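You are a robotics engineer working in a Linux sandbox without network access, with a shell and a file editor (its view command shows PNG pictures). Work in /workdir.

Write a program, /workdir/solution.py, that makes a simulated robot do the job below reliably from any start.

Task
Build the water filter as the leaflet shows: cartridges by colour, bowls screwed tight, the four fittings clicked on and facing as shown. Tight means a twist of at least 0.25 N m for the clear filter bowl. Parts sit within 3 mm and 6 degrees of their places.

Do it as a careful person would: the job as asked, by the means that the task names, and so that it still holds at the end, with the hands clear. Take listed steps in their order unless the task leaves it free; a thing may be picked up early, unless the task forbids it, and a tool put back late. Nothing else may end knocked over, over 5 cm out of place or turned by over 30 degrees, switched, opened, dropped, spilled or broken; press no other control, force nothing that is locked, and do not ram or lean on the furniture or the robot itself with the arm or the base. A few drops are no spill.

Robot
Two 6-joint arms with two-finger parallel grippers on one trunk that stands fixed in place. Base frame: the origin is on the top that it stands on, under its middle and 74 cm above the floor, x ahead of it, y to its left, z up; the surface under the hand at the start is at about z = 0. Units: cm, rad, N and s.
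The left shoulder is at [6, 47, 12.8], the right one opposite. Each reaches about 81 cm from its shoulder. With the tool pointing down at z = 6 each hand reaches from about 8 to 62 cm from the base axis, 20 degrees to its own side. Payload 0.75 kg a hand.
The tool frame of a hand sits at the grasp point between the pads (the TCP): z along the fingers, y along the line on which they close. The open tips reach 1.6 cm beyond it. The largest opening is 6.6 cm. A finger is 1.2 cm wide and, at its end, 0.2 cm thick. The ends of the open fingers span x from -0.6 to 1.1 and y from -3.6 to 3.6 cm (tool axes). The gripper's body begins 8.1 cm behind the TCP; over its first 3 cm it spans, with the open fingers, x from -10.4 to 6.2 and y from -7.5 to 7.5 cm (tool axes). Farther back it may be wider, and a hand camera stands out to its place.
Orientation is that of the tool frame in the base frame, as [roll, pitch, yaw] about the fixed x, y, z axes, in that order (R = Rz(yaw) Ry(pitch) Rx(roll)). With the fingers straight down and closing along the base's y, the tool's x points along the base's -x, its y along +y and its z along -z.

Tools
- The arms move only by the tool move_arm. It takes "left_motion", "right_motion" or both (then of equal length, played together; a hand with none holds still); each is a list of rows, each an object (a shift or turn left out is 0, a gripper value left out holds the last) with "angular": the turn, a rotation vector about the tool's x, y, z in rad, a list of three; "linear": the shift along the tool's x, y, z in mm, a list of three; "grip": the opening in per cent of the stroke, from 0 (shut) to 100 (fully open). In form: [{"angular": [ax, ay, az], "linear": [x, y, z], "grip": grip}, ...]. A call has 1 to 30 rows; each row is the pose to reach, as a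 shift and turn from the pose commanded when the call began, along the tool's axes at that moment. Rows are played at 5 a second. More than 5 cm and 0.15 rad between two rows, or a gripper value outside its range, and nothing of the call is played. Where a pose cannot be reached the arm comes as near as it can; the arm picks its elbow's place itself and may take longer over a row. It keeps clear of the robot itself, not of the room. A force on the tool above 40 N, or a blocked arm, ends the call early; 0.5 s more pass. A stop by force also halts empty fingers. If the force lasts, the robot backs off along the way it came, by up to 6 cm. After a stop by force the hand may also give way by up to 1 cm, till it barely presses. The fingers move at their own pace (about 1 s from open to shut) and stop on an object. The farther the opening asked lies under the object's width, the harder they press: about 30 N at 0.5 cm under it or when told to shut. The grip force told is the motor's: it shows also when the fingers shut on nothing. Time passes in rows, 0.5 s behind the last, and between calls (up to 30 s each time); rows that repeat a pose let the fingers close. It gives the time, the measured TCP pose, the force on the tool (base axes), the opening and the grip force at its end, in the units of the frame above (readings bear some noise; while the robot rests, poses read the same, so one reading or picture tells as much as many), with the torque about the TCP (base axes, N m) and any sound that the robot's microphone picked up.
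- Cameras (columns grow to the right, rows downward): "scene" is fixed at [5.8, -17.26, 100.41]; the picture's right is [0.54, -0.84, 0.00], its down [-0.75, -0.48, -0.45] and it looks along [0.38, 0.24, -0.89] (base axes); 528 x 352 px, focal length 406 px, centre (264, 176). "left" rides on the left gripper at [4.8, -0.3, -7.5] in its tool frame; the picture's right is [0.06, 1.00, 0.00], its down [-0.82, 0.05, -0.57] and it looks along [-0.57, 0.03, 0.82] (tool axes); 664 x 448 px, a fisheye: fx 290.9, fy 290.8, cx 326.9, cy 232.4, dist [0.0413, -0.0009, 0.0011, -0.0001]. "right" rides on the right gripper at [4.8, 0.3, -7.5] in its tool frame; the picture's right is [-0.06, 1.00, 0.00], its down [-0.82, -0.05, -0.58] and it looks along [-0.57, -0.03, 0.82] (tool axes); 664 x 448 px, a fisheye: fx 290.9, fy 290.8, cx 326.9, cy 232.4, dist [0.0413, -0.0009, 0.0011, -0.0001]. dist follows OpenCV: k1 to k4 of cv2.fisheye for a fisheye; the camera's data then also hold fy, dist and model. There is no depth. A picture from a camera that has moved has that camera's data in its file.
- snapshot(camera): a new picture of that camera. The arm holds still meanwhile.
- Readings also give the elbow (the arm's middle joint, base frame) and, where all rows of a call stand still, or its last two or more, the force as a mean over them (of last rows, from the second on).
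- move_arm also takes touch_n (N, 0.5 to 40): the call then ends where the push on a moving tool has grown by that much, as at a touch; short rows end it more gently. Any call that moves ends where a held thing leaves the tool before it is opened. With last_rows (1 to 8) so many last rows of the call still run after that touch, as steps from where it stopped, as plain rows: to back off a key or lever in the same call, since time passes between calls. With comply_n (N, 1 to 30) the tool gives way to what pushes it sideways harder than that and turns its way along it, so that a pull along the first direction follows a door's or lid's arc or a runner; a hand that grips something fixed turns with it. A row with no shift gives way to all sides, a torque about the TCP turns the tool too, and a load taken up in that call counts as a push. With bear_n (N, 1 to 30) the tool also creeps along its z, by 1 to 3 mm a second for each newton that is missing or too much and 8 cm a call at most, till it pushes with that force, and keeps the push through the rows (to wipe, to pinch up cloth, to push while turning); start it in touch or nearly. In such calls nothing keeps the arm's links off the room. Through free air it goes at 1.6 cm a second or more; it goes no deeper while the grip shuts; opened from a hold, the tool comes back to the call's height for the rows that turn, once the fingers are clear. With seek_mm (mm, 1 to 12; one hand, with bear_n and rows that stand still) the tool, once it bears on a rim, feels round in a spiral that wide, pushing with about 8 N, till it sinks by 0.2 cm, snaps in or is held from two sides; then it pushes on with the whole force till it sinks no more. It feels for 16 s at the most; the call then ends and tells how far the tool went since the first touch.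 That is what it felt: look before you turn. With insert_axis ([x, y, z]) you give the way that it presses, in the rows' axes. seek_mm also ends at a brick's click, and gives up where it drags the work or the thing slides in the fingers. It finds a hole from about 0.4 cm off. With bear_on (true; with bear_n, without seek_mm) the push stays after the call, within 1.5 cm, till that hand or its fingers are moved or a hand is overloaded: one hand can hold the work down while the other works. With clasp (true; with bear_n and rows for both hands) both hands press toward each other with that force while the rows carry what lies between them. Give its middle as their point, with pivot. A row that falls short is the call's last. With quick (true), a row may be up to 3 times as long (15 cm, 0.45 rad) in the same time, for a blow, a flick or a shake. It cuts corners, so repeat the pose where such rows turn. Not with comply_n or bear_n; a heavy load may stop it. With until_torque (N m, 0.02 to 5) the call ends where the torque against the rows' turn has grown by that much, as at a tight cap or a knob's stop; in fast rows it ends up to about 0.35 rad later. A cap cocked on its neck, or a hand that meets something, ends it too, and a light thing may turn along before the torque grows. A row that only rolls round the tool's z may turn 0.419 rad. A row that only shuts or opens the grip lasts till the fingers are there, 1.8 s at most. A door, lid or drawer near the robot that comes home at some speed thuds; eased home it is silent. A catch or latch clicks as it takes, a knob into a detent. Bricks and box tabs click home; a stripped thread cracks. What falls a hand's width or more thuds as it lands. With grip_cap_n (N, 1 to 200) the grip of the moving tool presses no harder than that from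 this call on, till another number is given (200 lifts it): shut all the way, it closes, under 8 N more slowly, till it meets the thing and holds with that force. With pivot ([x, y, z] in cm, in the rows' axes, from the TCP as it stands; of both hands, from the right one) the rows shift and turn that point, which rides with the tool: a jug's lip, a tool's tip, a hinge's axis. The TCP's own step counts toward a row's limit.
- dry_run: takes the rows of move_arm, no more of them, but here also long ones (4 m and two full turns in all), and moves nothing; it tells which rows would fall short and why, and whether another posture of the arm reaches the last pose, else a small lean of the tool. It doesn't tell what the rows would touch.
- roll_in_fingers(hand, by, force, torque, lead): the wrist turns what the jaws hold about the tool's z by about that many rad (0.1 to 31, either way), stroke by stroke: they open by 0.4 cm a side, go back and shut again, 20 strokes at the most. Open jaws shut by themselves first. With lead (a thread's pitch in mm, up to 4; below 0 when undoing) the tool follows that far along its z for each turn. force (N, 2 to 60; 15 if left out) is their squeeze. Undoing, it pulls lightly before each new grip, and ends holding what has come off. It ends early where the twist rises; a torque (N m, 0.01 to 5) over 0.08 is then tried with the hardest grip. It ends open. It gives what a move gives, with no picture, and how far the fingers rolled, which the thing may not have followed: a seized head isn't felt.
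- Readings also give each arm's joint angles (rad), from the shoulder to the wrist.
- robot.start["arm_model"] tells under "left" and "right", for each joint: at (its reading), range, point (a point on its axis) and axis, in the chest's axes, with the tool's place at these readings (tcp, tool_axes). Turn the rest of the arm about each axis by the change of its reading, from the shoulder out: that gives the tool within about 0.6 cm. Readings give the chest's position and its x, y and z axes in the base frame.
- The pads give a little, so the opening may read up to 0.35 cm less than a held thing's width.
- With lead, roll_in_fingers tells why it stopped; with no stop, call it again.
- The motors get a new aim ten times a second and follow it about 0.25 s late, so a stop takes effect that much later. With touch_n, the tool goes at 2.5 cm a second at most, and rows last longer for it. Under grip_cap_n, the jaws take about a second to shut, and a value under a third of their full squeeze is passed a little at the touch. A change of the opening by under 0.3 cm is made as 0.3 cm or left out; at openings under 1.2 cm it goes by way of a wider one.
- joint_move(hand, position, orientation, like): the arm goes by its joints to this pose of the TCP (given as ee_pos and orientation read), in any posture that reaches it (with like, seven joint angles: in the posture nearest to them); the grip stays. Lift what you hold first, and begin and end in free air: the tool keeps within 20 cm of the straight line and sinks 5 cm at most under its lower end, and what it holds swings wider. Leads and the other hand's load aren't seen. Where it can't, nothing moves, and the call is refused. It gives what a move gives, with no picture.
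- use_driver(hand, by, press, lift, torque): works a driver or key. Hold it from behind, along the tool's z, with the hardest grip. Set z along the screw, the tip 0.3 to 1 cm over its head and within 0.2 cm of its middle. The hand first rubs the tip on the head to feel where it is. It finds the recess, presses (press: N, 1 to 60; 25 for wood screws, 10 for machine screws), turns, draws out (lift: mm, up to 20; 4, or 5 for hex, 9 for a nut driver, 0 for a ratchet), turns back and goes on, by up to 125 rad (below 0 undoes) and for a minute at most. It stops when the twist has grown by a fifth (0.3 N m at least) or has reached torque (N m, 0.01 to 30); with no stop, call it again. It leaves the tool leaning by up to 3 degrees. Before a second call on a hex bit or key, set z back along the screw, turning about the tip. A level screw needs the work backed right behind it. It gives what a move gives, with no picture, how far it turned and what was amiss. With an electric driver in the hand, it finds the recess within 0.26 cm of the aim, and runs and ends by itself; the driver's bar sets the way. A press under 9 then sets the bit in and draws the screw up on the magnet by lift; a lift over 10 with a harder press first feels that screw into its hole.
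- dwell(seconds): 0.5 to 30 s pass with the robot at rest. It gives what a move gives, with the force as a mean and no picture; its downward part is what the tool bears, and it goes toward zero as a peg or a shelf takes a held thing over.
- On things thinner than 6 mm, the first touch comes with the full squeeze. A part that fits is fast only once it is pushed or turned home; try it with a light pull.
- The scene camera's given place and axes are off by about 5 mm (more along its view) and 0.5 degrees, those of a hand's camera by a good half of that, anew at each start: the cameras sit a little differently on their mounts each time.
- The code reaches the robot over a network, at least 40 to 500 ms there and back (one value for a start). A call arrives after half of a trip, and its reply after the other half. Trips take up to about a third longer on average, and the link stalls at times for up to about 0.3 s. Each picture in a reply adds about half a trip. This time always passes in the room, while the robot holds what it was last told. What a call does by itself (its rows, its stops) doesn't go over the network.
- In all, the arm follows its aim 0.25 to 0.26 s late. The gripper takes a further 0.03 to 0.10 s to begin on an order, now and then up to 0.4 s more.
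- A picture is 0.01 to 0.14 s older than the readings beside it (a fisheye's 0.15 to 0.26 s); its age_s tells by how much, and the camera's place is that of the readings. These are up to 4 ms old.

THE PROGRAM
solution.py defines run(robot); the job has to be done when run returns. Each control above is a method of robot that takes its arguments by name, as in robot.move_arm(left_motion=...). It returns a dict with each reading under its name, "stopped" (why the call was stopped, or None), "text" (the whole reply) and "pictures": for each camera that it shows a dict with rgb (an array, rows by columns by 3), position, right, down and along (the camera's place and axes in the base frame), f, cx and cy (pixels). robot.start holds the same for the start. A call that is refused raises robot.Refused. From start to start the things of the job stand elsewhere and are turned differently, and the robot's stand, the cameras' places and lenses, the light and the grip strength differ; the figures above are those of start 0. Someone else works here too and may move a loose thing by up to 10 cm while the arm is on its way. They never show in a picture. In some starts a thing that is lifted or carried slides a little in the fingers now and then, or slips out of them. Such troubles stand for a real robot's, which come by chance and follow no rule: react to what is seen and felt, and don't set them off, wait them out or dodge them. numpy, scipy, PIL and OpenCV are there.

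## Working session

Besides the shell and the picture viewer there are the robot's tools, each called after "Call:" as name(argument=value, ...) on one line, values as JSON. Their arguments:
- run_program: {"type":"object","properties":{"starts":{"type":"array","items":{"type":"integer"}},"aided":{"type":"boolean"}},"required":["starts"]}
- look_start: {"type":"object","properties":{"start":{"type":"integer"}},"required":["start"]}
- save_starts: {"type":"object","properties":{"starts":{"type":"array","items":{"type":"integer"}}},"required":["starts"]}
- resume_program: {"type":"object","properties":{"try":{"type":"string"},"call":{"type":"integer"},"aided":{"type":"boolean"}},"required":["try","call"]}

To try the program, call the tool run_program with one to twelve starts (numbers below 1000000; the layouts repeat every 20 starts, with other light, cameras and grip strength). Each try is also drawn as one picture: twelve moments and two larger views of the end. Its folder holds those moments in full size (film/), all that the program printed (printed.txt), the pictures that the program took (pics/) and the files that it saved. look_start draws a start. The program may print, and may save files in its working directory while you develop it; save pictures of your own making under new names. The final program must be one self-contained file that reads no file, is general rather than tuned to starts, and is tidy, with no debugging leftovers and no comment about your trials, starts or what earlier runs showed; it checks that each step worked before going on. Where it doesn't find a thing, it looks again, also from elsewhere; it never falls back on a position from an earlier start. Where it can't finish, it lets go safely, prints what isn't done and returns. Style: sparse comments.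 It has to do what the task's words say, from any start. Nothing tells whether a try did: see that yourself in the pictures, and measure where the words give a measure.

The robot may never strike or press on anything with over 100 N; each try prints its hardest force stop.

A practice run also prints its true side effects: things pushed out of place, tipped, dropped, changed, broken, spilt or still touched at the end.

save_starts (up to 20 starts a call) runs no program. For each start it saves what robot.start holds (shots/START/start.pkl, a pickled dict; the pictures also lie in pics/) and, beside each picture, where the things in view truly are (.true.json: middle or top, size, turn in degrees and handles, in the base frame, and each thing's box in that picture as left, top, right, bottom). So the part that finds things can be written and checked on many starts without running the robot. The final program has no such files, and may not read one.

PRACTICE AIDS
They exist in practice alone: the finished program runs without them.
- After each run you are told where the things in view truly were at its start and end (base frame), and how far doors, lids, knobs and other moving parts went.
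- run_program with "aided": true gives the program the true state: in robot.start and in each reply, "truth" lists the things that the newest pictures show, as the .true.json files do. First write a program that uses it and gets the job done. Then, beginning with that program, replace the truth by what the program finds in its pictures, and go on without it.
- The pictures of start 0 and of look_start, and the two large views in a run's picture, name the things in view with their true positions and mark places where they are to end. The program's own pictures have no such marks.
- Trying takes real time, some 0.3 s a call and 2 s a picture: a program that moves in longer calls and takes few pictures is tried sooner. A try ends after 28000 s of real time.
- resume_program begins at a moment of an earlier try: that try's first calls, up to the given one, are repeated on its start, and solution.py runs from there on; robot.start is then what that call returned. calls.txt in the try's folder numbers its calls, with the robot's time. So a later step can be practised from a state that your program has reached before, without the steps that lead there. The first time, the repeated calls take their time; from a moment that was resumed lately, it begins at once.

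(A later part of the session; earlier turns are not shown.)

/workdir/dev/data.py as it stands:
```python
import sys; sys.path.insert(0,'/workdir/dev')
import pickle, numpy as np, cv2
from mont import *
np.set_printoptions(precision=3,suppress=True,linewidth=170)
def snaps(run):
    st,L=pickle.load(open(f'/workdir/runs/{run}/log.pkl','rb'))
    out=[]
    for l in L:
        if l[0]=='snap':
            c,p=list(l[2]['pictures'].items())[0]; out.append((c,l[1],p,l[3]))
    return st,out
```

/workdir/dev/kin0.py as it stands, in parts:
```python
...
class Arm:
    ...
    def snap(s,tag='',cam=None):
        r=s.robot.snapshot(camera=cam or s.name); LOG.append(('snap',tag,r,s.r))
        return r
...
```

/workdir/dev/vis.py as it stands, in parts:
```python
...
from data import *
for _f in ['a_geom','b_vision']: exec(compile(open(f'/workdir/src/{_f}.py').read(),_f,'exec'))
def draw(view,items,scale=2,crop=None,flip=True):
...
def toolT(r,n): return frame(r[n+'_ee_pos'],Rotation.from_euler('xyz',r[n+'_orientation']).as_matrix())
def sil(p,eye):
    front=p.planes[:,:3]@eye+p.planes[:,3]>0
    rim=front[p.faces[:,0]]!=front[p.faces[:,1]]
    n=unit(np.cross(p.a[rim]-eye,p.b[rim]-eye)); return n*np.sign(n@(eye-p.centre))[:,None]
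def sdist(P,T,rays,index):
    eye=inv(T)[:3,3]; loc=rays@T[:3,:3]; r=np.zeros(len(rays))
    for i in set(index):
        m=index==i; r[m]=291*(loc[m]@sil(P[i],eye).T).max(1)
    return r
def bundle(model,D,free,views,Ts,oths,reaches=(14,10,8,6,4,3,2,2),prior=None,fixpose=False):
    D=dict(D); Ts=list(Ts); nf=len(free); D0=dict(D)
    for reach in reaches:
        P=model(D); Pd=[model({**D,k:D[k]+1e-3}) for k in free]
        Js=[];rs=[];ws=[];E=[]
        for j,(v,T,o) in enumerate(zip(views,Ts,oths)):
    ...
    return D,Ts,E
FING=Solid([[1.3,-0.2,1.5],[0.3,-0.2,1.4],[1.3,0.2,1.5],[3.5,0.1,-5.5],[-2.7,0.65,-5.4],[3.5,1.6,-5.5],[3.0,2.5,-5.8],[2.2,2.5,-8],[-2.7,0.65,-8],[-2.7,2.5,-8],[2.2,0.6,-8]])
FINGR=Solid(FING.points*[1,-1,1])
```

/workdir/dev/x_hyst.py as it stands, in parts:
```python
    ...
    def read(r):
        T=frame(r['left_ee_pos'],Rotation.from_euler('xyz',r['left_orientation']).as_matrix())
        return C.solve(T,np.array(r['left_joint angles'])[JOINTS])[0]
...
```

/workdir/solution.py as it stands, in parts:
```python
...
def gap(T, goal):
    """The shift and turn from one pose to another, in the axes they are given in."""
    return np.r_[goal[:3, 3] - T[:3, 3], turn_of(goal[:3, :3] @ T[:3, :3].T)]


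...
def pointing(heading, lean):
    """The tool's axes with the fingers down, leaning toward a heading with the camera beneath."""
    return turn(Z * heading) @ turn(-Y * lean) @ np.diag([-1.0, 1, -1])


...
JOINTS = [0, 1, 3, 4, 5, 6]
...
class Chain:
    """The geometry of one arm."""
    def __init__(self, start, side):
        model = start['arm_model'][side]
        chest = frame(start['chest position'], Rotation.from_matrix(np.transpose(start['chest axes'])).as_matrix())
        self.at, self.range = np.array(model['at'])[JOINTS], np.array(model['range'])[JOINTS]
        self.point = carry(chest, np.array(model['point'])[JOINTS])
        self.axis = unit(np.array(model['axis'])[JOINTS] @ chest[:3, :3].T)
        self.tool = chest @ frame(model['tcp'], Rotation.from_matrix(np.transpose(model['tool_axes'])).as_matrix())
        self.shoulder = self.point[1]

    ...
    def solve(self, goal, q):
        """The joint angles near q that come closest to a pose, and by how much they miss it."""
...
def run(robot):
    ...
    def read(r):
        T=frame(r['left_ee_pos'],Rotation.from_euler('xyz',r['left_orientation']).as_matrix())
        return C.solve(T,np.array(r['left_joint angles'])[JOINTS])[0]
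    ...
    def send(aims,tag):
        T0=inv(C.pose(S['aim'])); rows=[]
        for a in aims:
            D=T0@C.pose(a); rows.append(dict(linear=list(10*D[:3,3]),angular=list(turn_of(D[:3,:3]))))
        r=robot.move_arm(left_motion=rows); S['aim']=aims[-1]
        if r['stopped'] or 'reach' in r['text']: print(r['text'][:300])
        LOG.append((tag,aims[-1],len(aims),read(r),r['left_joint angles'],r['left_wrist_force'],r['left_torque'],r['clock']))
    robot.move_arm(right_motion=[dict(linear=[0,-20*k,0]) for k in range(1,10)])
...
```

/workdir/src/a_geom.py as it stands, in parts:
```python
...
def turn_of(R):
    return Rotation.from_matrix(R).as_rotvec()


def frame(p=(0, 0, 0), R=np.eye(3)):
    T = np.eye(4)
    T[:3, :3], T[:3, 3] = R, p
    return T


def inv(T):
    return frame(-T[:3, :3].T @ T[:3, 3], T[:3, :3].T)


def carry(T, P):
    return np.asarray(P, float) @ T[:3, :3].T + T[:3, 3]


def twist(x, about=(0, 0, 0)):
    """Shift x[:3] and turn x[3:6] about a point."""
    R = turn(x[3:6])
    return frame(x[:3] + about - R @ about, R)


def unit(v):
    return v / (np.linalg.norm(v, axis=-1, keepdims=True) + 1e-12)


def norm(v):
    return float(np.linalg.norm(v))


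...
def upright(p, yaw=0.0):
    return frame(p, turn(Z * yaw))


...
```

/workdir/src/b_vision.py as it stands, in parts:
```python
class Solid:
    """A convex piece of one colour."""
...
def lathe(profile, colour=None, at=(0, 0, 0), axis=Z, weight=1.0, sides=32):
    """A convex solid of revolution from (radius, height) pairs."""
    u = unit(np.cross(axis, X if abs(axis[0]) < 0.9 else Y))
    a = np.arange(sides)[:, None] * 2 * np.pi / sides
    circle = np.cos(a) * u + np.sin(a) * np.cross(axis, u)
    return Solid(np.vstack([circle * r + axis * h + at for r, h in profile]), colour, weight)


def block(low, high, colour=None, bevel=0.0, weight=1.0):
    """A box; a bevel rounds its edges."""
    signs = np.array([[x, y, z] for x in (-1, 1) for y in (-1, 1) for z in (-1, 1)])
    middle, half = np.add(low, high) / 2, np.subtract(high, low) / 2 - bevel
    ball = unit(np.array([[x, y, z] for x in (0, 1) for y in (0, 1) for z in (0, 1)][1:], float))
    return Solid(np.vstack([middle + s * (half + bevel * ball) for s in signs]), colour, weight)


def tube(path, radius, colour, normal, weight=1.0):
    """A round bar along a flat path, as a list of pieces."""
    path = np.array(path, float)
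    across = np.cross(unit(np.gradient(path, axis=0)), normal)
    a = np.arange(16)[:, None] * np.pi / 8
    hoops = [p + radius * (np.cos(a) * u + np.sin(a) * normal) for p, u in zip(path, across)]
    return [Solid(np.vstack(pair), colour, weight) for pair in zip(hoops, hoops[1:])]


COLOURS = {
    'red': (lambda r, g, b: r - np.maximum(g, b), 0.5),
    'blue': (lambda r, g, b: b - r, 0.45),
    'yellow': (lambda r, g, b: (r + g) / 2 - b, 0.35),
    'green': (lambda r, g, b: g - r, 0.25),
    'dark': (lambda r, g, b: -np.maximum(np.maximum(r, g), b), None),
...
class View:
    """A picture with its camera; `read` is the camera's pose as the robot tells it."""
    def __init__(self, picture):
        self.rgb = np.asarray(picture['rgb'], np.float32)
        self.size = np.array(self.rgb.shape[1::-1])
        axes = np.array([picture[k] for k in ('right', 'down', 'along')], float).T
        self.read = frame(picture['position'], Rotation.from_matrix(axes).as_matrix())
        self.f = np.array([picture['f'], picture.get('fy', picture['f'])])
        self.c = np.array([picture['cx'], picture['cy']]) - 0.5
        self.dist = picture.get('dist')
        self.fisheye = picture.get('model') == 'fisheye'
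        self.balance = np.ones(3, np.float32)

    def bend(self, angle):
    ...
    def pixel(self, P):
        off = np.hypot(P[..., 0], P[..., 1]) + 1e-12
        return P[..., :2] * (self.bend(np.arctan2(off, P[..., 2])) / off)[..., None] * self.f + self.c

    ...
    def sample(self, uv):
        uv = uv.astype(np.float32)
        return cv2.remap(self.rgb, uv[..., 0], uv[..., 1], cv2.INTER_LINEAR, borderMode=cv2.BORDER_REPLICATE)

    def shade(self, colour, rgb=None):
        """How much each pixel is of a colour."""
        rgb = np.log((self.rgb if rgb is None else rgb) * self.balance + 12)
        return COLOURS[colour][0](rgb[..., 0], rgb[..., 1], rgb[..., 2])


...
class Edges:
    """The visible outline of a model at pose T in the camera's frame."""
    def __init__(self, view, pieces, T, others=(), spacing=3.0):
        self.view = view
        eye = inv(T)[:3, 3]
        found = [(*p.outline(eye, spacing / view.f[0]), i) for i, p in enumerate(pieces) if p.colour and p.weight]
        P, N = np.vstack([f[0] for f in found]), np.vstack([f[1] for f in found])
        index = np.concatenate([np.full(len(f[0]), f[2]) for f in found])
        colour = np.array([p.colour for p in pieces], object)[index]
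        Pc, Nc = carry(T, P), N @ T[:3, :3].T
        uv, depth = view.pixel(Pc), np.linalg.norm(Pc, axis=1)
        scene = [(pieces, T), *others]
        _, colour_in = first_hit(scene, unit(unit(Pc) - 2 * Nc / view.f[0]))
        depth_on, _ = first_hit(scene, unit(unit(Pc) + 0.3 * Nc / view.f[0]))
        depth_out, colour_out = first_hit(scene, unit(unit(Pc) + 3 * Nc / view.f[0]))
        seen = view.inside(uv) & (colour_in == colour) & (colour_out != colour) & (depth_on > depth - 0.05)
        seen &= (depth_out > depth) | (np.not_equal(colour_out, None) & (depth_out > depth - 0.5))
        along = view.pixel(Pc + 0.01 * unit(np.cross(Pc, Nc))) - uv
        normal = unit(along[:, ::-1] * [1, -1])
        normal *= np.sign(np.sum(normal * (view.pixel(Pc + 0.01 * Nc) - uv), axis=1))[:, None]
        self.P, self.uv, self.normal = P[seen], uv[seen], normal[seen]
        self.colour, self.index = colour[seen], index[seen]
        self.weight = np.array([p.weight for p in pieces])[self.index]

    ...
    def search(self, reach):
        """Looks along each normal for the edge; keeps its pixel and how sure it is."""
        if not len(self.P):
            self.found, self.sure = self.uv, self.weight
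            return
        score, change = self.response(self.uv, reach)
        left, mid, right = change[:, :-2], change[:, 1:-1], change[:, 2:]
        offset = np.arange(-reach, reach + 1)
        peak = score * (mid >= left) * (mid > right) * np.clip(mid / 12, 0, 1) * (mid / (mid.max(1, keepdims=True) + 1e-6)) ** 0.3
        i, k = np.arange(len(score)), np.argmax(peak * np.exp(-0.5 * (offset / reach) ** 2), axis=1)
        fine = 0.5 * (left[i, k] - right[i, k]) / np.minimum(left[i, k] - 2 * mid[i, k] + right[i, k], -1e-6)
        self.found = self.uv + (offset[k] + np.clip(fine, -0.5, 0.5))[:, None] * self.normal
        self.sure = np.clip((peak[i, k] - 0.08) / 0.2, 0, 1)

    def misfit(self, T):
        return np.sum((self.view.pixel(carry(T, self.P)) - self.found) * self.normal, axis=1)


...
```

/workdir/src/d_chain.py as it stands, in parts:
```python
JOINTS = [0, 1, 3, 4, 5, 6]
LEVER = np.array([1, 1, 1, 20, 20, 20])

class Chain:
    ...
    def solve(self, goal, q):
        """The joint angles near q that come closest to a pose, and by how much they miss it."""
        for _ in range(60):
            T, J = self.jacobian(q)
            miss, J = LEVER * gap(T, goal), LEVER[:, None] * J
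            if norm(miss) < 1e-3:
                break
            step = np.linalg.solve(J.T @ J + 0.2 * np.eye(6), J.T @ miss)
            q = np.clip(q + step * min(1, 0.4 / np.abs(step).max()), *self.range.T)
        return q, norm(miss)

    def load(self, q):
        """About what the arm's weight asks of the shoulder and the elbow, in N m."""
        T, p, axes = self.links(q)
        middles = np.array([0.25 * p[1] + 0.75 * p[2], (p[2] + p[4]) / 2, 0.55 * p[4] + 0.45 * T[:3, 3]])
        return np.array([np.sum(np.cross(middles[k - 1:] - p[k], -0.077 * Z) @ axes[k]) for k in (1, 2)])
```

```bash
cd /workdir && python3 - <<'E'
s=open('src/b_vision.py').read()
a=s.index('def tube('); b=s.index('COLOURS = {')
s=s[:a]+'''class Tube:
    """A round bar along a path."""

    def __init__(self, path, radius, colour, weight=1.0):
        run = np.r_[0, np.cumsum(np.linalg.norm(np.diff(path, axis=0), axis=1))]
        at = np.arange(0, run[-1], radius / 2)
        self.path = np.array([np.interp(at, run, c) for c in np.transpose(path)]).T
        self.along = unit(np.gradient(self.path, axis=0))
        self.radius, self.colour, self.weight = radius, colour, weight

    def outline(self, eye, step):
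        stride = max(1, round(2 * step * norm(self.path[0] - eye) / self.radius))
        path = self.path[::stride]
        across = unit(np.cross(self.along[::stride], path - eye))
        back = self.radius * (eye - path) / np.sum((eye - path) ** 2, axis=1, keepdims=True)
        n = unit(np.vstack([back + across, back - across]))
        return np.vstack([path, path]) + self.radius * n, n

    def hit(self, eye, rays):
        to = self.path - eye
        ahead = rays @ to.T
        inside = self.radius ** 2 - np.sum(to ** 2, axis=1) + ahead ** 2
        return np.where((inside > 0) & (ahead > 0), ahead - np.sqrt(np.abs(inside)), np.inf).min(1)


'''+s[b:]
s=s.replace("        self.balance = np.ones(3, np.float32)\n","        self.slopes = {}\n")
s=s.replace('''        rgb = np.log((self.rgb if rgb is None else rgb) * self.balance + 12)
        return COLOURS[colour][0](rgb[..., 0], rgb[..., 1], rgb[..., 2])
''','''        rgb = np.log((self.rgb if rgb is None else rgb) + 12)
        return COLOURS[colour][0](rgb[..., 0], rgb[..., 1], rgb[..., 2])

    def slope(self, colour):
        """The blurred gradient of a colour."""
        if colour not in self.slopes:
            shade, least = self.shade(colour), COLOURS[colour][1]
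            shade = cv2.GaussianBlur(np.clip(shade, 0.3 * least, 1.5 * least) if least else shade, (0, 0), 1.8)
            self.slopes[colour] = np.dstack([cv2.Sobel(shade, cv2.CV_32F, *d) for d in ((1, 0), (0, 1))])
        return self.slopes[colour]
''')
a=s.index('    def misfit(self, T):')
s=s[:a]+'''    def pixels(self, T):
        return self.view.pixel(carry(T, self.P))

    def misfit(self, T):
        return np.sum((self.pixels(T) - self.found) * self.normal, axis=1)

    def support(self, uv):
        """For each of many placings of the outline: the share of it that lies on edges."""
        uv, score = uv.astype(np.float32), np.zeros(len(uv))
        for colour in set(self.colour):
            mine = self.colour == colour
            slope = cv2.remap(self.view.slope(colour), uv[:, mine, 0], uv[:, mine, 1], cv2.INTER_NEAREST)
            fall = -np.sum(slope * self.normal[mine], axis=2)
            score += np.clip(2.5 * (np.abs(fall) if colour == 'chrome' else fall), 0, 1) @ self.weight[mine]
        return score / (self.weight.sum() + 5)


class Fit:
    """Lays a model on a picture's edges.

    place(x) is its pose in the camera's frame, for `size` unknowns x of unit spread;
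    others(T) lists what else is in view when it stands at T.
    """

    def __init__(self, view, pieces, place, size, others, rough=True):
        self.place, self.x, self.cov = place, np.zeros(size), np.eye(size)
        self.share = self.count = 0

        def edges(spacing):
            T = place(self.x)
            return Edges(view, pieces, T, others(T), spacing)

        if rough:
            self.scatter(edges(5.0))
        for reach in (6, 4, 3, 2):
            self.edges = edges(3.0)
            if len(self.edges.P) < 10:
                return
            self.refine(self.edges, reach)
        self.good = (np.abs(self.edges.misfit(place(self.x))) < 1.2) & (self.edges.sure > 0.3)
        self.count = self.good @ self.edges.weight
        self.share = self.count / self.edges.weight.sum()

    def slopes(self, measure):
        now = measure(self.place(self.x))
        return now, np.array([measure(self.place(self.x + 1e-3 * d)) - now for d in np.eye(len(self.x))]) / 1e-3

    def scatter(self, edges):
        """Tries many placings along the unknowns that move the outline most."""
        if len(edges.P) < 6:
            return
        uv, J = self.slopes(edges.pixels)
        ways, size, _ = np.linalg.svd(J.reshape(len(J), -1), full_matrices=False)
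        ways = ways[:, size > 0.7 * np.sqrt(len(uv))]
        J, best, random = np.tensordot(ways.T, J, 1), np.zeros((1, ways.shape[1])), np.random.default_rng(0)
        for scale, count in ((1.3, 4000), (0.35, 1500), (0.12, 800)):
            tries = best[random.integers(len(best), size=count)] + scale * random.normal(size=(count, len(J)))
            tries = np.vstack([best, tries])
            score = edges.support(uv + np.tensordot(tries, J, 1)) - 0.004 * np.sum(tries ** 2, axis=1)
            best = tries[np.argsort(-score)[:20]]
        self.x = ways @ best[0]

    def refine(self, edges, reach):
        edges.search(reach)
        r, J = self.slopes(edges.misfit)
        step, least = np.zeros(len(J)), max(0.6, reach / 4)
        for width in np.geomspace(reach, least, 6):
            w = edges.sure * edges.weight / (1 + ((r + step @ J) / width) ** 2) ** 2 / (2 * least) ** 2
            self.cov = np.linalg.inv((J * w) @ J.T + np.eye(len(J)))
            step = -self.cov @ (J @ (w * r) + self.x)
        self.x = self.x + step


def scan(view, camera, pieces, cells, size, others):
    """The best supported pose in each cell of a level grid, the best first."""
    found = []
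    for cell in cells:
        T = inv(camera) @ cell
        if not view.inside(view.pixel(T[:3, 3]), 0):
            continue
        edges = Edges(view, pieces, T, others, spacing=4.0)
        if len(edges.P) < 12:
            continue
        steps = np.linspace(-size / 2, size / 2, int(size * view.f[0] / norm(T[:3, 3]) / 3) + 2)
        shifts = np.array([[x, y, 0] for x in steps for y in steps])
        score = edges.support(view.pixel(carry(T, edges.P) + (shifts @ camera[:3, :3])[:, None]))
        found.append((score.max(), frame(shifts[score.argmax()]) @ cell))
    return sorted(found, key=lambda f: -f[0])
'''
s=s.replace('''        self.P, self.uv, self.normal = P[seen]''','''        self.P, self.uv, self.normal = P[seen]''')
s=s.replace('''        if not len(self.P):
            self.found, self.sure = self.uv, self.weight
            return
''','')
open('src/b_vision.py','w').write(s)
E
cat > src/c_parts.py <<'E'
class Kind:
    """A sort of part. Its frame stands under its middle, with x away from the robot when it is fitted."""

    def __init__(self, name, pieces, posts, grasp, width, rest=0.0, faces=False):
        self.name, self.pieces, self.rest, self.faces = name, pieces, rest, faces
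        self.posts = np.array(posts, float)  # upright cylinders round it: x, y, radius, top
        self.grasp, self.width = np.array(grasp, float), width
        self.top = self.posts[:, 3].max()


def cartridge(colour, name):
    return Kind(name + ' cartridge', [
        lathe([(1.84, 0), (1.84, 0.62)], 'white', weight=0.3),
        lathe([(1.8, 0.62), (1.8, 7.2)], colour),
        lathe([(1.84, 7.2), (1.84, 7.8)], 'white'),
        lathe([(0.6, 7.8), (0.6, 7.81)], 'dark'),
    ], [(0, 0, 1.85, 7.8)], (0, 0, 6.0), 3.65)


CIRCLE = np.array([[np.cos(a), np.sin(a), 0] for a in np.linspace(0, 2 * np.pi, 49)])
RING = Kind('seal ring', [Tube(2.64 * CIRCLE + 0.24 * Z, 0.24, 'red')], [(0, 0, 2.9, 0.5)], (0, 0, 0.24), 5.75, rest=0.74)
CARTRIDGES = {'yellow': cartridge('yellow', 'yellow'), 'dark': cartridge('dark', 'black'), 'green': cartridge('green', 'green')}
PLUG = Kind('end plug', [
    lathe([(1.49, 1.04), (1.49, 1.32), (1.41, 1.4)], 'blue'),
    lathe([(0.79, 1.4), (0.79, 2.3), (0.69, 2.4)], 'blue'),
], [(0, 0, 1.5, 2.4)], (0, 0, 1.9), 1.58, rest=0.1)
BOWL = Kind('bowl', [
    lathe([(2.9, 0), (2.9, 1.8)], 'blue'),
    lathe([(2.7, 1.8), (2.7, 9.1), (2.2, 9.6)], 'glass'),
], [(0, 0, 2.9, 9.6)], (0, 0, 7.5), 5.4)
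ELBOW = Kind('inlet elbow', [
    lathe([(0.99, 0), (0.99, 2.9), (0.68, 3.2)], 'grey'),
    lathe([(0.81, 0), (0.81, 2.3)], 'grey', 2.4 * Z, Y),
    lathe([(0.64, 2.3), (0.64, 2.6)], 'blue', 2.4 * Z, Y),
], [(0, 0, 1, 3.2), (0, 1.8, 0.9, 3.2)], (0, 0, 2.0), 1.98, faces=True)
GAUGE = Kind('gauge', [
    lathe([(0.98, 0), (0.98, 2.1)], 'dark'),
    lathe([(1.56, 0.81), (1.69, 0.68), (1.69, -0.66), (1.56, -0.79)], 'dark', 3.7 * Z, X),
    lathe([(1.49, -0.79), (1.49, -0.84)], 'white', 3.7 * Z, X),
], [(0, 0.8, 1, 5.4), (0, -0.8, 1, 5.4)], (0, 0, 3.7), 3.38, faces=True)
LEVER = Kind('lever', [
    lathe([(0.975, 0), (0.975, 2.14)], 'red'),
    block((-3.4, -0.49, 2.0), (0.9, 0.49, 3.0), 'red', 0.29),
], [(0, 0, 1, 3), (-2.4, 0, 1, 3)], (0, 0, 1.5), 1.95, faces=True)
SPOUT = Kind('spout', [
    lathe([(0.98, 0), (0.98, 2.2)], 'chrome'),
    Tube([(0, 0, 2.2), (0, 0, 8.4), (-0.7, 0, 10), (-2.6, 0, 10.6), (-4.5, 0, 10), (-5.2, 0, 7.9)], 0.47, 'chrome'),
], [(0, 0, 1, 11), (-2.6, 0, 1, 11), (-5.2, 0, 1, 11)], (0, 0, 1.5), 1.96, faces=True)

SLAB = 2.6
SOCKETS = [np.array([2.4, y, SLAB]) for y in (8.6, 0, -8.6)]
PINS = {kind: np.array([-4.41, y, SLAB]) for kind, y in ((ELBOW, 11.6), (GAUGE, 4.3), (LEVER, -4.3), (SPOUT, -11.6))}
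BASE = Kind('base', [
    block((-6.4, -13.8, 0.25), (6.4, 13.8, SLAB), 'white', 0.35, 0.5),
    *[block(s + [-5.007, -1.293, -0.01], s + [-3.313, 1.293, 0.01], c) for s, c in zip(SOCKETS, CARTRIDGES)],
    *[lathe([(0.487, 0), (0.487, 1.08), (0.365, 1.29)], 'yellow', p) for p in PINS.values()],
    *[lathe([(2.3, 0), (2.3, 1.4)], 'white', s, weight=0) for s in SOCKETS],
    *[lathe([(1.94, 1.415), (1.94, 1.425)], 'dark', s, weight=0.4) for s in SOCKETS],
], [(x, y, 3.4, SLAB) for x in (-3.5, 3.5) for y in np.linspace(-11, 11, 6)]
    + [(*s[:2], 2.3, SLAB + 1.9) for s in SOCKETS] + [(*p[:2], 0.5, SLAB + 1.3) for p in PINS.values()],
    (0, 0, 0), 0, faces=True)

FINGER = [
    (np.array([[0.945, 0.03, 1.552], [0.915, 0.18, 1.5], [-0.049, -0.007, 1.465], [1.692, 2.073, -2.5],
               [-1.47, 0.381, -2.5], [2.0, 0.15, -2.5], [-1.17, 1.2, -2.5]]), 'dark'),
    (np.array([[2.3, 0.1, -2.2], [2.0, 2.2, -2.2], [-1.5, 0.25, -2.2], [3.4, 0.1, -5.2], [-2.8, 0.55, -5.4],
               [3.4, 2.6, -5.2], [2.2, 2.6, -8], [-2.8, 0.55, -8], [-2.8, 2.6, -8], [2.2, 0.5, -8]]), None),
]
HOUSING = np.array([(x, y, -8.1) for x in (-2.2, 2.2) for y in np.linspace(-7.5, 7.5, 9)]
                   + [(x, y, z) for x, z in ((6.2, -8.3), (5.2, -7.2)) for y in (-1, 1)]
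                   + [(x, y, z) for x, z in ((-10.4, -12), (-8.8, -10.5), (-6, -11), (-3.5, -9.3), (2.6, -12), (2.6, -16))
                      for y in (-2.4, 0, 2.4)])


def fingers(opening):
    return [Solid((points + Y * opening / 2) * [1, side, 1], colour) for side in (1, -1) for points, colour in FINGER]
E
sed -i 's/^LEVER = np.array/ARM_SCALE = np.array/; s/LEVER \* gap/ARM_SCALE * gap/; s/LEVER\[:, None\]/ARM_SCALE[:, None]/' src/d_chain.py
python3 - <<'E'
s=open('/workdir/dev/vis.py').read()
s=s.replace("for _f in ['a_geom','b_vision']: exec(compile(open(f'/workdir/src/{_f}.py').read(),_f,'exec'))","import glob,json,time\nfor _f in sorted(glob.glob('/workdir/src/*.py')): exec(compile(open(_f).read(),_f,'exec'))")
s=s.replace('''        r[m]=291''','''        r[m]=291''')
s=s.replace("m=index==i; r[m]=291*(loc[m]@sil(P[i],eye).T).max(1)","""m=index==i
        if isinstance(P[i],Tube):
            a,b=P[i].path[:-1]-eye,P[i].path[1:]-eye; L=loc[m][:,None]
            pa=a-(L*a).sum(2,keepdims=True)*L; pb=b-(L*b).sum(2,keepdims=True)*L; d=pb-pa
            t=np.clip(-(pa*d).sum(2)/((d*d).sum(2)+1e-12),0,1)[...,None]; dist=np.linalg.norm(pa+t*d,axis=2)
            r[m]=291*((dist-P[i].radius)/np.linalg.norm(a,axis=1)).min(1)
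        else: r[m]=291*(loc[m]@sil(P[i],eye).T).max(1)""")
s=s[:s.index('FING=Solid')]
open('/workdir/dev/vis.py','w').write(s)
E
cat > /tmp/f3.py <<'E'
import sys; sys.path.insert(0,'/workdir/dev')
from vis import *
ims=[]
for s in range(20):
    r=pickle.load(open(f'shots/{s}/start.pkl','rb')); tr=json.load(open(f'shots/{s}/pics/000_scene.true.json'))['things'][0]
    out=[]
    for n in ('left','right'):
        v=View(r['pictures'][n]); T=inv(v.read)@toolT(r,n); sp=np.array([.3,.3,.3,.005,.005,.005])
        f=Fit(v,fingers(r[n+'_opening']),lambda x:twist(x*sp)@T,6,lambda T:[])
        out.append(f'{(f.x*sp)[:3].round(2)} {f.share:.2f}')
    t=time.time(); v=View(r['pictures']['scene'])
    cells=[upright((x,y,1),a) for x in range(15,66,10) for y in range(-30,31,10) for a in (-.3,-.15,0,.15,.3)]
    c=scan(v,v.read,BASE.pieces,cells,10,[])
    sp=np.array([.7,.7,.3,.005,.005,.08])
    f=Fit(v,BASE.pieces,lambda x:inv(v.read)@c[0][1]@twist(x*sp),6,lambda T:[]); B=c[0][1]@twist(f.x*sp)
    print(s,*out,[round(a[0],2) for a in c[:4]],(B[:2,3]-tr['centre'][:2]).round(1),round(np.degrees(turn_of(B[:3,:3])[2])-tr['yaw']-90,1),round(f.share,2),round(time.time()-t,1))
E
python3 /tmp/f3.py
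```

```text
0 [-0.03 -0.22 -0.14] 0.98 [ 0.08  0.14 -0.09] 0.94 [np.float64(0.65), np.float64(0.63), np.float64(0.46), np.float64(0.43)] [-0.3  0.2] 1.1 0.58 0.8
1 [ 0.05  0.31 -0.01] 0.87 [-0.1   0.38  0.95] 1.00 [np.float64(0.45), np.float64(0.39), np.float64(0.38), np.float64(0.38)] [0.2 0.5] 1.4 0.5 0.6
2 [ 0.03 -0.08  0.11] 0.93 [-0.15 -0.05  0.22] 0.96 [np.float64(0.49), np.float64(0.45), np.float64(0.41), np.float64(0.39)] [-0.2  0.2] 0.5 0.54 0.6
3 [-0.06 -0.24  0.21] 1.00 [ 0.03 -0.3   0.16] 0.98 [np.float64(0.76), np.float64(0.49), np.float64(0.49), np.float64(0.42)] [-0.8  0.6] 0.2 0.78 0.6
4 [0.06 0.22 0.07] 0.97 [-0.16  0.06  0.02] 0.96 [np.float64(0.75), np.float64(0.56), np.float64(0.54), np.float64(0.52)] [0.8 0. ] 0.5 0.72 0.7
5 [0.16 0.1  0.73] 0.99 [-0.04 -0.26 -0.14] 0.98 [np.float64(0.63), np.float64(0.54), np.float64(0.39), np.float64(0.38)] [-0.4 -0.1] 0.4 0.56 0.8
6 [-0.12 -0.17 -0.21] 0.97 [-0.18  0.12  0.28] 0.99 [np.float64(0.59), np.float64(0.54), np.float64(0.48), np.float64(0.48)] [0.9 0.4] 1.1 0.57 0.6
7 [ 0.06 -0.05  0.58] 0.97 [-0.43  0.2  -0.61] 0.64 [np.float64(0.85), np.float64(0.52), np.float64(0.43), np.float64(0.41)] [-0.5  0.8] -0.1 0.8 0.9
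8 [0.16 0.13 0.06] 0.98 [ 0.1  -0.1  -0.03] 0.95 [np.float64(0.62), np.float64(0.6), np.float64(0.48), np.float64(0.47)] [-0.1 -0.2] -0.1 0.58 0.6
9 [-0.09 -0.23 -0.1 ] 0.98 [-0.14 -0.24  0.08] 1.00 [np.float64(0.78), np.float64(0.49), np.float64(0.48), np.float64(0.45)] [ 0.1 -0.2] -0.3 0.72 0.6
10 [-0.35  0.15 -0.06] 1.00 [ 0.19 -0.23  0.  ] 0.98 [np.float64(0.55), np.float64(0.47), np.float64(0.43), np.float64(0.4)] [-0.   0.3] 0.9 0.54 0.6
11 [-0.34 -0.16  0.11] 0.94 [ 0.01  0.13 -0.51] 0.99 [np.float64(0.45), np.float64(0.43), np.float64(0.42), np.float64(0.4)] [0.8 0.9] 3.6 0.38 0.6
12 [-0.38 -0.04 -0.25] 0.96 [-0.02 -0.24 -0.64] 0.96 [np.float64(0.72), np.float64(0.57), np.float64(0.46), np.float64(0.41)] [-1.1  0.9] 0.0 0.82 0.6
13 [-0.11  0.06  0.43] 0.98 [ 0.2  -0.38  0.41] 0.92 [np.float64(0.72), np.float64(0.49), np.float64(0.46), np.float64(0.43)] [-0.5  0. ] 0.3 0.59 0.6
14 [ 0.13 -0.04  0.22] 0.95 [-0.02  0.17  0.14] 0.95 [np.float64(0.42), np.float64(0.4), np.float64(0.38), np.float64(0.37)] [-0.1  0.8] -0.1 0.4 0.6
15 [ 0.08 -0.19  0.77] 0.89 [-0.17  0.04 -0.27] 0.92 [np.float64(0.57), np.float64(0.53), np.float64(0.4), np.float64(0.39)] [0.9 0.9] 0.3 0.69 0.6
16 [-0.11  0.27 -0.1 ] 0.91 [ 0.15  0.01 -0.11] 0.97 [np.float64(0.57), np.float64(0.42), np.float64(0.41), np.float64(0.41)] [-0.6 -1.1] 0.4 0.5 0.7
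17 [ 0.1  -0.05 -0.21] 1.00 [-0.04  0.06  0.31] 0.90 [np.float64(0.73), np.float64(0.62), np.float64(0.48), np.float64(0.48)] [-0. -1.] -0.3 0.84 0.7
18 [0.07 0.24 0.05] 0.97 [ 0.22 -0.19  0.1 ] 0.94 [np.float64(0.83), np.float64(0.61), np.float64(0.46), np.float64(0.43)] [ 1.3 -0.5] -0.4 0.78 0.7
19 [ 0.04 -0.15  0.31] 0.93 [-0.1   0.35 -0.87] 0.99 [np.float64(0.47), np.float64(0.41), np.float64(0.39), np.float64(0.38)] [0.3 0.4] -0.1 0.44 0.8
```

```bash
cd /workdir
python3 - <<'E'
s=open('/workdir/src/b_vision.py').read()
s=s.replace('''        self.good = (np.abs(self.edges.misfit(place(self.x))) < 1.2) & (self.edges.sure > 0.3)
''','''        self.good = (np.abs(self.edges.misfit(place(self.x))) < 1.2) & (self.edges.sure > 0.3) & ~self.edges.tinted()
''')
s=s.replace('''    def pixels(self, T):''','''    def tinted(self):
        """Where a piece that has no hue shows one."""
        hue = np.ptp(np.log(self.view.sample((self.uv - 3 * self.normal)[None])[0] + 12), axis=1)
        return (hue > 0.45) & np.isin(self.colour, ('dark', 'white', 'grey', 'chrome'))

    def pixels(self, T):''')
open('/workdir/src/b_vision.py','w').write(s)
E
cat > src/e_arm.py <<'E'
STROKE = 6.6
MAT = 1.0

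# What is learnt of an arm from pictures of the base: joint offsets, sag, the hand's own error, the base's place.
DOUBT = np.r_[[0.035] * 6, [0.002] * 2, [0.1] * 3, [0.008] * 3, 2.0, 2.0, 0.3, 0.06]
DRIFT = np.r_[[0.0] * 8, [0.03] * 3, [0.0015] * 3, 0.02, 0.02, 0, 0.0005]
# Joint friction: how far each joint trails its aim, and the least step worth breaking it loose for.
TRAIL = np.array([2.2, 5.0, 6.5, 2.5, 5.5, 3.5]) * 1e-3
LEAST = np.array([0.6, 1.0, 1.0, 1.5, 1.5, 3.0]) * 1e-3


class Trouble(Exception):
    """A step didn't go as it should."""


class Arm:
    """One arm. Poses of its hand are those of the real fingers, not of the readings."""

    def __init__(self, robot, side):
        self.robot, self.side, self.sign = robot, side, 1 if side == 'left' else -1
        self.chain = Chain(robot.start, side)
        self.take(robot.start)
        self.aim, self.aim_known = self.q, False
        self.bias = np.zeros((2, 6))
        self.told_mount = inv(self.chain.pose(self.q)) @ View(robot.start['pictures'][side]).read
        self.mount, self.mount_share = self.told_mount, 0
        self.x, self.doubt = np.zeros(len(DOUBT)), np.diag(DOUBT ** 2)
        self.width, self.held, self.hold = STROKE, None, None

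    def take(self, reply):
        def read(name):
            return np.array(reply[f'{self.side}_{name}'], float)

        tool = frame(read('ee_pos'), Rotation.from_euler('xyz', read('orientation')).as_matrix())
        self.q = self.chain.solve(tool, read('joint angles')[JOINTS])[0]
        self.opening, self.force, self.torque = float(read('opening')), read('wrist_force'), read('torque')
        self.reply = reply

    def offsets(self, q, x):
        return x[:6] + np.r_[0, x[6:8] * (self.chain.load(q) - (6, 3)), 0, 0, 0]

    def hand(self, q=None, x=None):
        q, x = self.q if q is None else q, self.x if x is None else x
        return self.chain.pose(q + self.offsets(q, x)) @ twist(x[8:14])

    def base(self, x=None):
        x = self.x if x is None else x
        return upright(x[14:17], x[17])

    def joints(self, hand, q):
        """The readings at which the hand has a pose, and by how much that is out of reach."""
        true, miss = self.chain.solve(hand @ inv(twist(self.x[8:14])), q + self.x[:6])
        return true - self.offsets(true - self.x[:6], self.x), miss

    def reaches(self, hand, bend=0.6):
        to = hand[:3, 3] - 20 * hand[:3, 2] - self.chain.shoulder
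        if not 17 < norm(to) < 60:
            return False
        waist = np.pi / 2 + self.sign * np.arctan2(to[1], to[0])
        q, miss = self.joints(hand, np.array([waist, 0.3, 1.3, 0, 1.2, 0]))
        return miss < 0.05 and q[2] > bend and np.all((q > self.chain.range[:, 0] + 0.1) & (q < self.chain.range[:, 1] - 0.1))

    def lag(self, q, way):
        """Where the joints come to rest, relative to their aims, after moving in the given ways."""
        load = self.chain.load(q)[0]
        middle, trail = self.bias.mean(0), TRAIL + (self.bias[0] - self.bias[1]) / 2
        middle[1] += 3.1e-3 * load - 13.5e-3
        trail[1] += 2.05e-3 * abs(load)
        return middle - way * trail

    def call(self, control, **how):
        """Runs a control that leaves the motors' aim unknown."""
        self.take(getattr(self.robot, control)(**how))
        self.aim, self.aim_known = self.q - self.lag(self.q, 0), False
        return self.reply

    def send(self, aims, **how):
        """Plays joint aims; tells whether all were played."""
        poses = [self.chain.pose(self.aim)]
        for aim in aims:
            last, step = poses[-1], gap(poses[-1], self.chain.pose(aim))
            parts = int(max(norm(step[:3]) / 4.8, norm(step[3:]) / 0.145)) + 1
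            poses += [twist(step * (k + 1) / parts, last[:3, 3]) @ last for k in range(parts)]
        for first in range(0, len(poses) - 1, 30):
            steps = [inv(poses[first]) @ T for T in poses[first + 1:first + 31]]
            rows = [{'linear': (10 * T[:3, 3]).tolist(), 'angular': turn_of(T[:3, :3]).tolist(),
                     'grip': 100 * self.width / STROKE} for T in steps]
            known = self.aim_known
            reply = self.call('move_arm', **{self.side + '_motion': rows}, **how)
            if reply['stopped'] or 'out of reach' in reply['text'] or 'bear_n' in how:
                return False
            self.aim, self.aim_known = aims[-1], known
        return True

    def follow(self, hands, rest=1, free=True, **how):
        """Leads the hand through poses, allowing for the joints' friction."""
        q, way, aims = self.q, np.zeros(6), []
        for hand in hands:
            goal, miss = self.joints(hand, q)
            if miss > 0.5:
                raise Trouble(f'the {self.side} arm cannot reach {hand[:3, 3].round()}')
            way, q = np.clip(way + (goal - q) / LEAST, -1, 1), goal
            aims.append(q - self.lag(q, way))
        done = self.send(aims + aims[-1:] * rest, **how)
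        if done and free:
            off = np.clip(self.q - q, -0.012, 0.012) * (np.abs(way) == 1)
            self.bias += off * np.array([0.3 - 0.12 * way, 0.3 + 0.12 * way])
        return done

    def move(self, *goals, step=2.0, **how):
        """Moves in straight lines, easing in and out."""
        hands = [self.hand()]
        for goal in goals:
            start, way = hands[-1], gap(hands[-1], goal)
            rows = max(norm(way[:3]) / step, norm(way[3:]) / 0.09)
            shares = np.linspace(0, 1, int(1.25 * rows) + 2)[1:]
            shares -= 0.08 * np.sin(2 * np.pi * shares)
            hands += [twist(way * s, start[:3, 3]) @ start for s in shares]
        return self.follow(hands[1:], **how)

    def settle(self, goal, within, point=(0, 0, 0), tries=6):
        """Nudges the hand till a point that rides with it is where the goal puts it."""
        for _ in range(tries):
            hand = self.hand()
            off = carry(goal, point) - carry(hand, point)
            if norm(off[:2]) < within and abs(off[2]) < max(0.12, within) and norm(gap(hand, goal)[3:]) < 0.02:
                return True
            self.move(goal, step=1.0)
        return False

    def regain(self):
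        """In free air: gives the motors a known aim again."""
        if not self.aim_known:
            aim = self.aim
            T = self.chain.pose(aim)
            self.call('joint_move', hand=self.side, position=T[:3, 3].tolist(), like=np.insert(aim, 2, 0).tolist(),
                      orientation=Rotation.from_matrix(T[:3, :3]).as_euler('xyz').tolist())
            self.aim, self.aim_known = aim, True

    def grip(self, width, force=200):
        self.width = float(np.clip(width, 0, STROKE))
        self.send([self.aim] * 3, grip_cap_n=force)

    def look(self):
        view = View(self.robot.snapshot(camera=self.side)['pictures'][self.side])
        self.q = view.q = self.chain.solve(view.read @ inv(self.told_mount), self.q)[0]
        view.arm, view.fingers = self, fingers(self.opening)
        return view

    def camera(self, view, x=None):
        return self.hand(view.q, x) @ self.mount

    def find_fingers(self, view):
        """Measures where the camera sits on the hand."""
        spread = np.array([0.3, 0.3, 0.35, 0.005, 0.005, 0.005])
        fit = Fit(view, view.fingers, lambda x: twist(x * spread) @ inv(self.told_mount), 6, lambda T: [])
        if fit.share > self.mount_share:
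            self.mount, self.mount_share = inv(fit.place(fit.x)), fit.share
        return fit
E
cat > src/f_bench.py <<'E'
KIT = {RING: 3, PLUG: 3, CARTRIDGES['yellow']: 1, CARTRIDGES['green']: 1, LEVER: 1, BOWL: 3,
       CARTRIDGES['dark']: 1, GAUGE: 1, ELBOW: 1, SPOUT: 1}


class Thing:
    """A part: loose at `pose` in the robot's frame, or fitted at `seat` in the base's."""

    def __init__(self, kind, pose):
        self.kind, self.pose, self.seat = kind, pose, None

    def at(self, arm):
        return self.pose if self.seat is None else arm.base() @ self.seat


class Bench:
    """Keeps track of what stands where."""

    def __init__(self, robot):
        self.robot, self.things = robot, []
        self.left, self.right = self.arms = [Arm(robot, side) for side in ('left', 'right')]

    def standing(self, arm, skip=None):
        """The base and the parts that aren't in the hand, with their poses."""
        parts = [(t.kind, t.at(arm)) for t in self.things if t is not skip and t is not arm.held]
        return parts if skip is BASE else [(BASE, arm.base()), *parts]

    def scene(self, view, skip=None, camera=None):
        """All that a hand's picture shows but one thing, in the camera's frame."""
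        arm = view.arm
        back = inv(arm.camera(view) if camera is None else camera)
        scene = [(view.fingers, inv(arm.mount))] + [(kind.pieces, back @ T) for kind, T in self.standing(arm, skip)]
        if arm.held and arm.held is not skip:
            scene.append((arm.held.kind.pieces, inv(arm.mount) @ arm.hold))
        return scene

    def see_base(self, view):
        """Improves what the arm knows of itself and of the base's place; tells whether the base was seen."""
        arm = view.arm
        arm.doubt = arm.doubt + np.diag(DRIFT ** 2)
        root = np.linalg.cholesky(arm.doubt)

        def place(z):
            x = arm.x + root @ z
            return inv(arm.camera(view, x)) @ arm.base(x)

        fit = Fit(view, BASE.pieces, place, len(root), lambda T: self.scene(view, BASE, arm.base() @ inv(T)))
        seen = fit.share > 0.5 and fit.count > 40
        if seen:
            arm.x, arm.doubt = arm.x + root @ fit.x, root @ fit.cov @ root.T
        return seen

    def measure(self, view, thing, spread, lean=0.008):
        """Fits a standing part near where it is thought to be; gives its pose and the fit."""
        arm, kind = view.arm, thing.kind
        pose, back, others = thing.at(arm), inv(arm.camera(view)), self.scene(view, thing)
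        lean = max(lean, 0.06) if kind is SPOUT else lean
        spreads = np.array([spread, spread, min(spread, 0.2), lean, lean, 0.25 * spread * kind.faces])

        def posed(x):
            return twist(x * spreads, pose[:3, 3]) @ pose

        fit = Fit(view, kind.pieces, lambda x: back @ posed(x), 6, lambda T: others)
        return posed(fit.x), fit

    def see(self, view, thing, spread):
        pose, fit = self.measure(view, thing, spread)
        seen = fit.share > 0.55 and fit.count > 25
        if seen:
            thing.pose = pose
        return seen

    def see_held(self, view, spread=0.25):
        """Measures how the part sits in the fingers."""
        arm = view.arm
        others = self.scene(view, arm.held)
        spreads = spread * np.array([1, 0.4, 1, 0.12, 0.3, 0.12])
        fit = Fit(view, arm.held.kind.pieces, lambda x: inv(arm.mount) @ twist(x * spreads) @ arm.hold, 6, lambda T: others)
        seen = fit.share > 0.5 and fit.count > 25
        if seen:
            arm.hold = arm.mount @ fit.place(fit.x)
        return seen

    def missing(self, kind):
        return KIT[kind] - sum(t.kind is kind for t in self.things)

    def room(self, arm, points, skip=None):
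        """How far each point is from the things that stand about."""
        posts = np.vstack([np.c_[carry(T, np.c_[k.posts[:, :2], k.posts[:, 3]]), k.posts[:, 2]]
                           for k, T in self.standing(arm, skip)])
        beside = np.linalg.norm(points[:, None, :2] - posts[:, :2], axis=2) - posts[:, 3]
        above = points[:, None, 2] - posts[:, 2]
        return np.where((beside > 0) & (above > 0), np.hypot(beside, above), np.maximum(beside, above)).min(1)

    def search(self, view, turns=(0.0,)):
        """Looks all over a picture for the parts that haven't been found."""
        arm = view.arm
        camera, base, others = arm.camera(view), arm.base(), self.scene(view)
        grid = np.array([[x, y, 0] for x in np.arange(-22.5, 35, 5) for y in np.arange(-35, 36, 5)])
        grid = grid[np.linalg.norm(grid, axis=1) < 33] + [*camera[:2, 3], base[2, 3]]
        for kind in KIT:
            if not self.missing(kind):
                continue
            free = grid[self.room(arm, grid) > -1.5] + Z * kind.rest
            cells = [upright(p, arm.x[17] + a) for p in free for a in (turns if kind.faces else (0.0,))]
            for score, pose in scan(view, camera, kind.pieces, cells, 5.0, others[:1])[:6]:
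                if score < 0.3 or not self.missing(kind) or self.room(arm, pose[None, :3, 3])[0] < 1.2:
                    continue
                thing = Thing(kind, pose)
                thing.pose, fit = self.measure(view, thing, 0.5)
                if fit.share > 0.66 and fit.count > 25:
                    self.things.append(thing)
E
cat > src/g_job.py <<'E'
HIGH = 17.5


def pose(p, heading=0.0, lean=0.0):
    return frame(p, pointing(np.radians(heading), np.radians(lean)))


def raised(T, by):
    return frame(Z * by) @ T


class Job(Bench):

    def park(self, arm):
        self.travel(arm, pose((24, 36 * arm.sign, 25), -20 * arm.sign))

    def lowest(self, arm, hand):
        """The lowest point of the hand and its load."""
        low = hand[2, 3] - 1.7
        if arm.held:
            low = min(low, (hand @ arm.hold)[2, 3] - 0.3)
        return low

    def within_reach(self, arm, hand):
        """The pose, drawn toward the shoulder as far as it has to be."""
        for _ in range(30):
            if arm.reaches(hand, 0.5):
                break
            to = unit((arm.chain.shoulder - hand[:3, 3] + 20 * hand[:3, 2]) * [1, 1, 0])
            hand = frame(to if norm(hand[:2, 3] - arm.chain.shoulder[:2]) > 35 else -to) @ hand
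        return hand

    def travel(self, arm, goal):
        """Goes to a pose over the top of all that stands in between."""
        start = arm.hand()
        way = gap(start, goal)
        line = start[:3, 3] + np.linspace(0, 1, 20)[:, None] * way[:3]
        tops = [T[2, 3] + kind.top for kind, T in self.standing(arm)
                if np.linalg.norm(line[:, :2] - T[:2, 3], axis=1).min() < (18 if kind is BASE else 11)]
        clear = max(tops, default=MAT) + 2.0 if self.things else HIGH - 1.7
        up, down = (raised(T, max(0, clear - self.lowest(arm, T))) for T in (start, goal))
        if up[2, 3] > start[2, 3] + 0.5:
            arm.move(self.within_reach(arm, up))
        arm.regain()
        stops = [self.within_reach(arm, down)] if down[2, 3] > goal[2, 3] + 0.1 else []
        if not arm.move(*stops, goal):
            raise Trouble(f'the {arm.side} arm was stopped on its way: {arm.reply["stopped"]}')

    def visit(self, arm, x, y, z, heading, lean):
        """Takes a picture from a pose that is given for the left hand, relative to the base."""
        self.travel(arm, self.within_reach(arm, arm.base() @ pose((x, y * arm.sign, z), heading * arm.sign, lean)))
        return arm.look()

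    def find_base(self):
        view = View(self.robot.snapshot(camera='scene')['pictures']['scene'])
        cells = [upright((x, y, MAT), yaw) for x in range(15, 66, 10) for y in range(-30, 31, 10) for yaw in np.linspace(-0.6, 0.6, 13)]
        for _, guess in scan(view, view.read, BASE.pieces, cells, 10, [])[:4]:
            for arm in self.arms:
                arm.x[14:] = *guess[:3, 3], turn_of(guess[:3, :3])[2]
            view = self.visit(self.left, -1, 8, 18, 0, 0)
            self.left.find_fingers(view)
            if self.see_base(view):
                return
        raise Trouble('the base was not found')

    def calibrate(self, arm):
        seen = 0
        for place in ((-1, 8, 18, 0, 0), (2, 6, 17, -50, 5), (2, -2, 17, -55, 35), (-2, 8, 17, -95, 15), (-9, 4, 17, 20, 20)):
            view = self.visit(arm, *place)
            arm.find_fingers(view)
            seen += self.see_base(view)
        if seen < 3 or arm.mount_share < 0.75:
            raise Trouble(f'the {arm.side} camera could not be calibrated')

    def survey(self, arm):
        views = [self.visit(arm, *place) for place in ((-11, 4, 18, 0, 0), (-11, 24, 18, 0, 0), (1, 26, 18, 0, 0))]
        for view in views:
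            self.see_base(view)
        for view in views:
            self.search(view)

    def prepare(self):
        for arm in self.arms:
            self.park(arm)
        self.find_base()
        for arm in self.arms:
            self.calibrate(arm)
            self.survey(arm)
            self.park(arm)


def run(robot):
    Job(robot).prepare()
E
cat > dev/harness.py <<'E'
import pickle, time, base64, zlib, traceback
np.set_printoptions(precision=2, suppress=True, linewidth=200)
class Spy:
    def __init__(s, robot, n=0):
        s.r, s.start, s.Refused, s.n, s.truth, s.out = robot, robot.start, robot.Refused, n, None, open('log.txt', 'w')
        s.clock = 0; s.snaps = 0
    def __getattr__(s, name):
        def f(**kw):
            r = getattr(s.r, name)(**kw); s.n += 1
            s.clock = r.get('clock', s.clock)
            if r.get('truth'): s.truth = r['truth']
            opts = {k: v for k, v in kw.items() if 'motion' not in k and k not in ('like', 'position', 'orientation')}
            side = kw.get('hand') or ('left' if 'left_motion' in kw else 'right')
            if name == 'snapshot': s.snaps += 1; log('  #', s.n, 'snapshot', kw['camera'], s.snaps)
            else:
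                extra = [l for l in r['text'].split('\n') if not l.startswith(('left_', 'right_', 'clock', 'chest', 'left joints', 'right joints'))]
                log('  #', s.n, name, len(kw.get(side + '_motion', [])), opts or '', r.get(side + '_ee_pos'), 'F', r.get(side + '_wrist_force'), 'T', r.get(side + '_torque'), 'o', r.get(side + '_opening'), r.get(side + '_gripper_force'), r['stopped'] or '', ' | '.join(extra))
            return r
        return f
SPY = None
def log(*a):
    print(*a, file=SPY.out, flush=True)
def say(*a):
    log(*a); print(*a)
ALL = {k.name: k for k in KIT}
ARMF = ['q', 'aim', 'aim_known', 'bias', 'told_mount', 'mount', 'mount_share', 'x', 'doubt', 'width', 'hold', 'opening']
def state(job):
    return dict(n=SPY.n, model={k: SPY.start[k] for k in ('arm_model', 'chest position', 'chest axes')},
        things=[(t.kind.name, {k: v for k, v in vars(t).items() if k != 'kind'}) for t in job.things],
        arms=[({k: getattr(a, k) for k in ARMF}, job.things.index(a.held) if a.held else None) for a in job.arms])
def mark(job, tag):
    pickle.dump(state(job), open(f'ck_{tag}.pkl', 'wb')); log('CHECKPOINT', tag, SPY.n, 'clock', SPY.clock)
def restore(robot, s):
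    job = Job.__new__(Job); job.robot = robot; job.things = []
    for name, d in s['things']:
        t = Thing(ALL[name], None); vars(t).update(d); job.things.append(t)
    job.arms = []
    for side, (d, h) in zip(('left', 'right'), s['arms']):
        a = Arm.__new__(Arm); vars(a).update(d); a.robot, a.side, a.sign = robot, side, 1 if side == 'left' else -1
        a.chain = Chain(s['model'], side); a.held = None if h is None else job.things[h]; job.arms.append(a)
    job.left, job.right = job.arms
    return job
RESUME = None
JOB = None
def begin(robot):
    global SPY, JOB
    SPY = Spy(robot)
    if RESUME:
        s = pickle.loads(zlib.decompress(base64.b64decode(RESUME))); SPY.n = s['n']; SPY.start = {**robot.start, **s['model']}
        JOB = restore(SPY, s)
    else: JOB = Job(SPY)
    return JOB
_look = Arm.look
def look(self):
    v = _look(self); v.n = SPY.n; v.fits = []
    pickle.dump(dict(state=state(JOB), side=self.side, truth=SPY.truth, view={k: (x.astype(np.uint8) if k == 'rgb' else x) for k, x in vars(v).items() if k not in ('arm', 'fingers', 'slopes', 'fits')}), open(f'view_{v.n:04d}.pkl', 'wb'))
    return v
Arm.look = look
_fit = Fit.__init__
def fit_init(self, view, pieces, *a, **k):
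    _fit(self, view, pieces, *a, **k)
    name = next((kind.name for kind in [BASE, *KIT] if kind.pieces is pieces), 'fingers')
    if SPY: log('      fit', getattr(view, 'n', 0), name, f'{self.share:.2f} {self.count:.0f}', f'|x|={norm(self.x):.1f}', self.x if len(self.x) == 6 else '')
    if SPY and hasattr(view, 'fits') and hasattr(self, 'good'):
        view.fits.append((name, self.edges.pixels(self.place(self.x)), self.good)); pickle.dump(view.fits, open(f'fits_{view.n:04d}.pkl', 'wb'))
Fit.__init__ = fit_init
def truths(word=''):
    T = SPY.truth or []
    T = T['things'] if isinstance(T, dict) else T
    return [(t['name'], t['centre'], t['yaw'], t['tilt']) for t in T if word in t['name']]
E
cat > dev/build.py <<'E'
"""build.py [dev scripts] [checkpoint.pkl]: joins src/*.py (and dev scripts) into solution.py"""
import sys, glob, base64, zlib, pickle
parts=[open(f).read().strip('\n') for f in sorted(glob.glob('/workdir/src/*.py'))]
for f in sys.argv[1:]:
    if f.endswith('.pkl'):
        parts.append('RESUME = %r'%base64.b64encode(zlib.compress(open(f,'rb').read())).decode()); print('resume at call',pickle.load(open(f,'rb'))['n'])
    else: parts.append(open(f).read().strip('\n'))
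open('/workdir/solution.py','w').write('\n\n\n'.join(parts)+'\n')
compile(open('/workdir/solution.py').read(),'solution.py','exec')
E
cat > dev/x1.py <<'E'
def run(robot):
    job = begin(robot); t=time.time()
    job.prepare(); mark(job, 'prepared')
    say('time', time.time()-t, time.process_time())
    for a in job.arms: say(a.side, a.x*100, a.mount_share, a.bias*1e3)
    for t in job.things: say(t.kind.name, t.pose[:3,3], np.degrees(turn_of(t.pose[:3,:3])))
E
python3 dev/build.py dev/harness.py dev/x1.py
```

```text
(no output)
```

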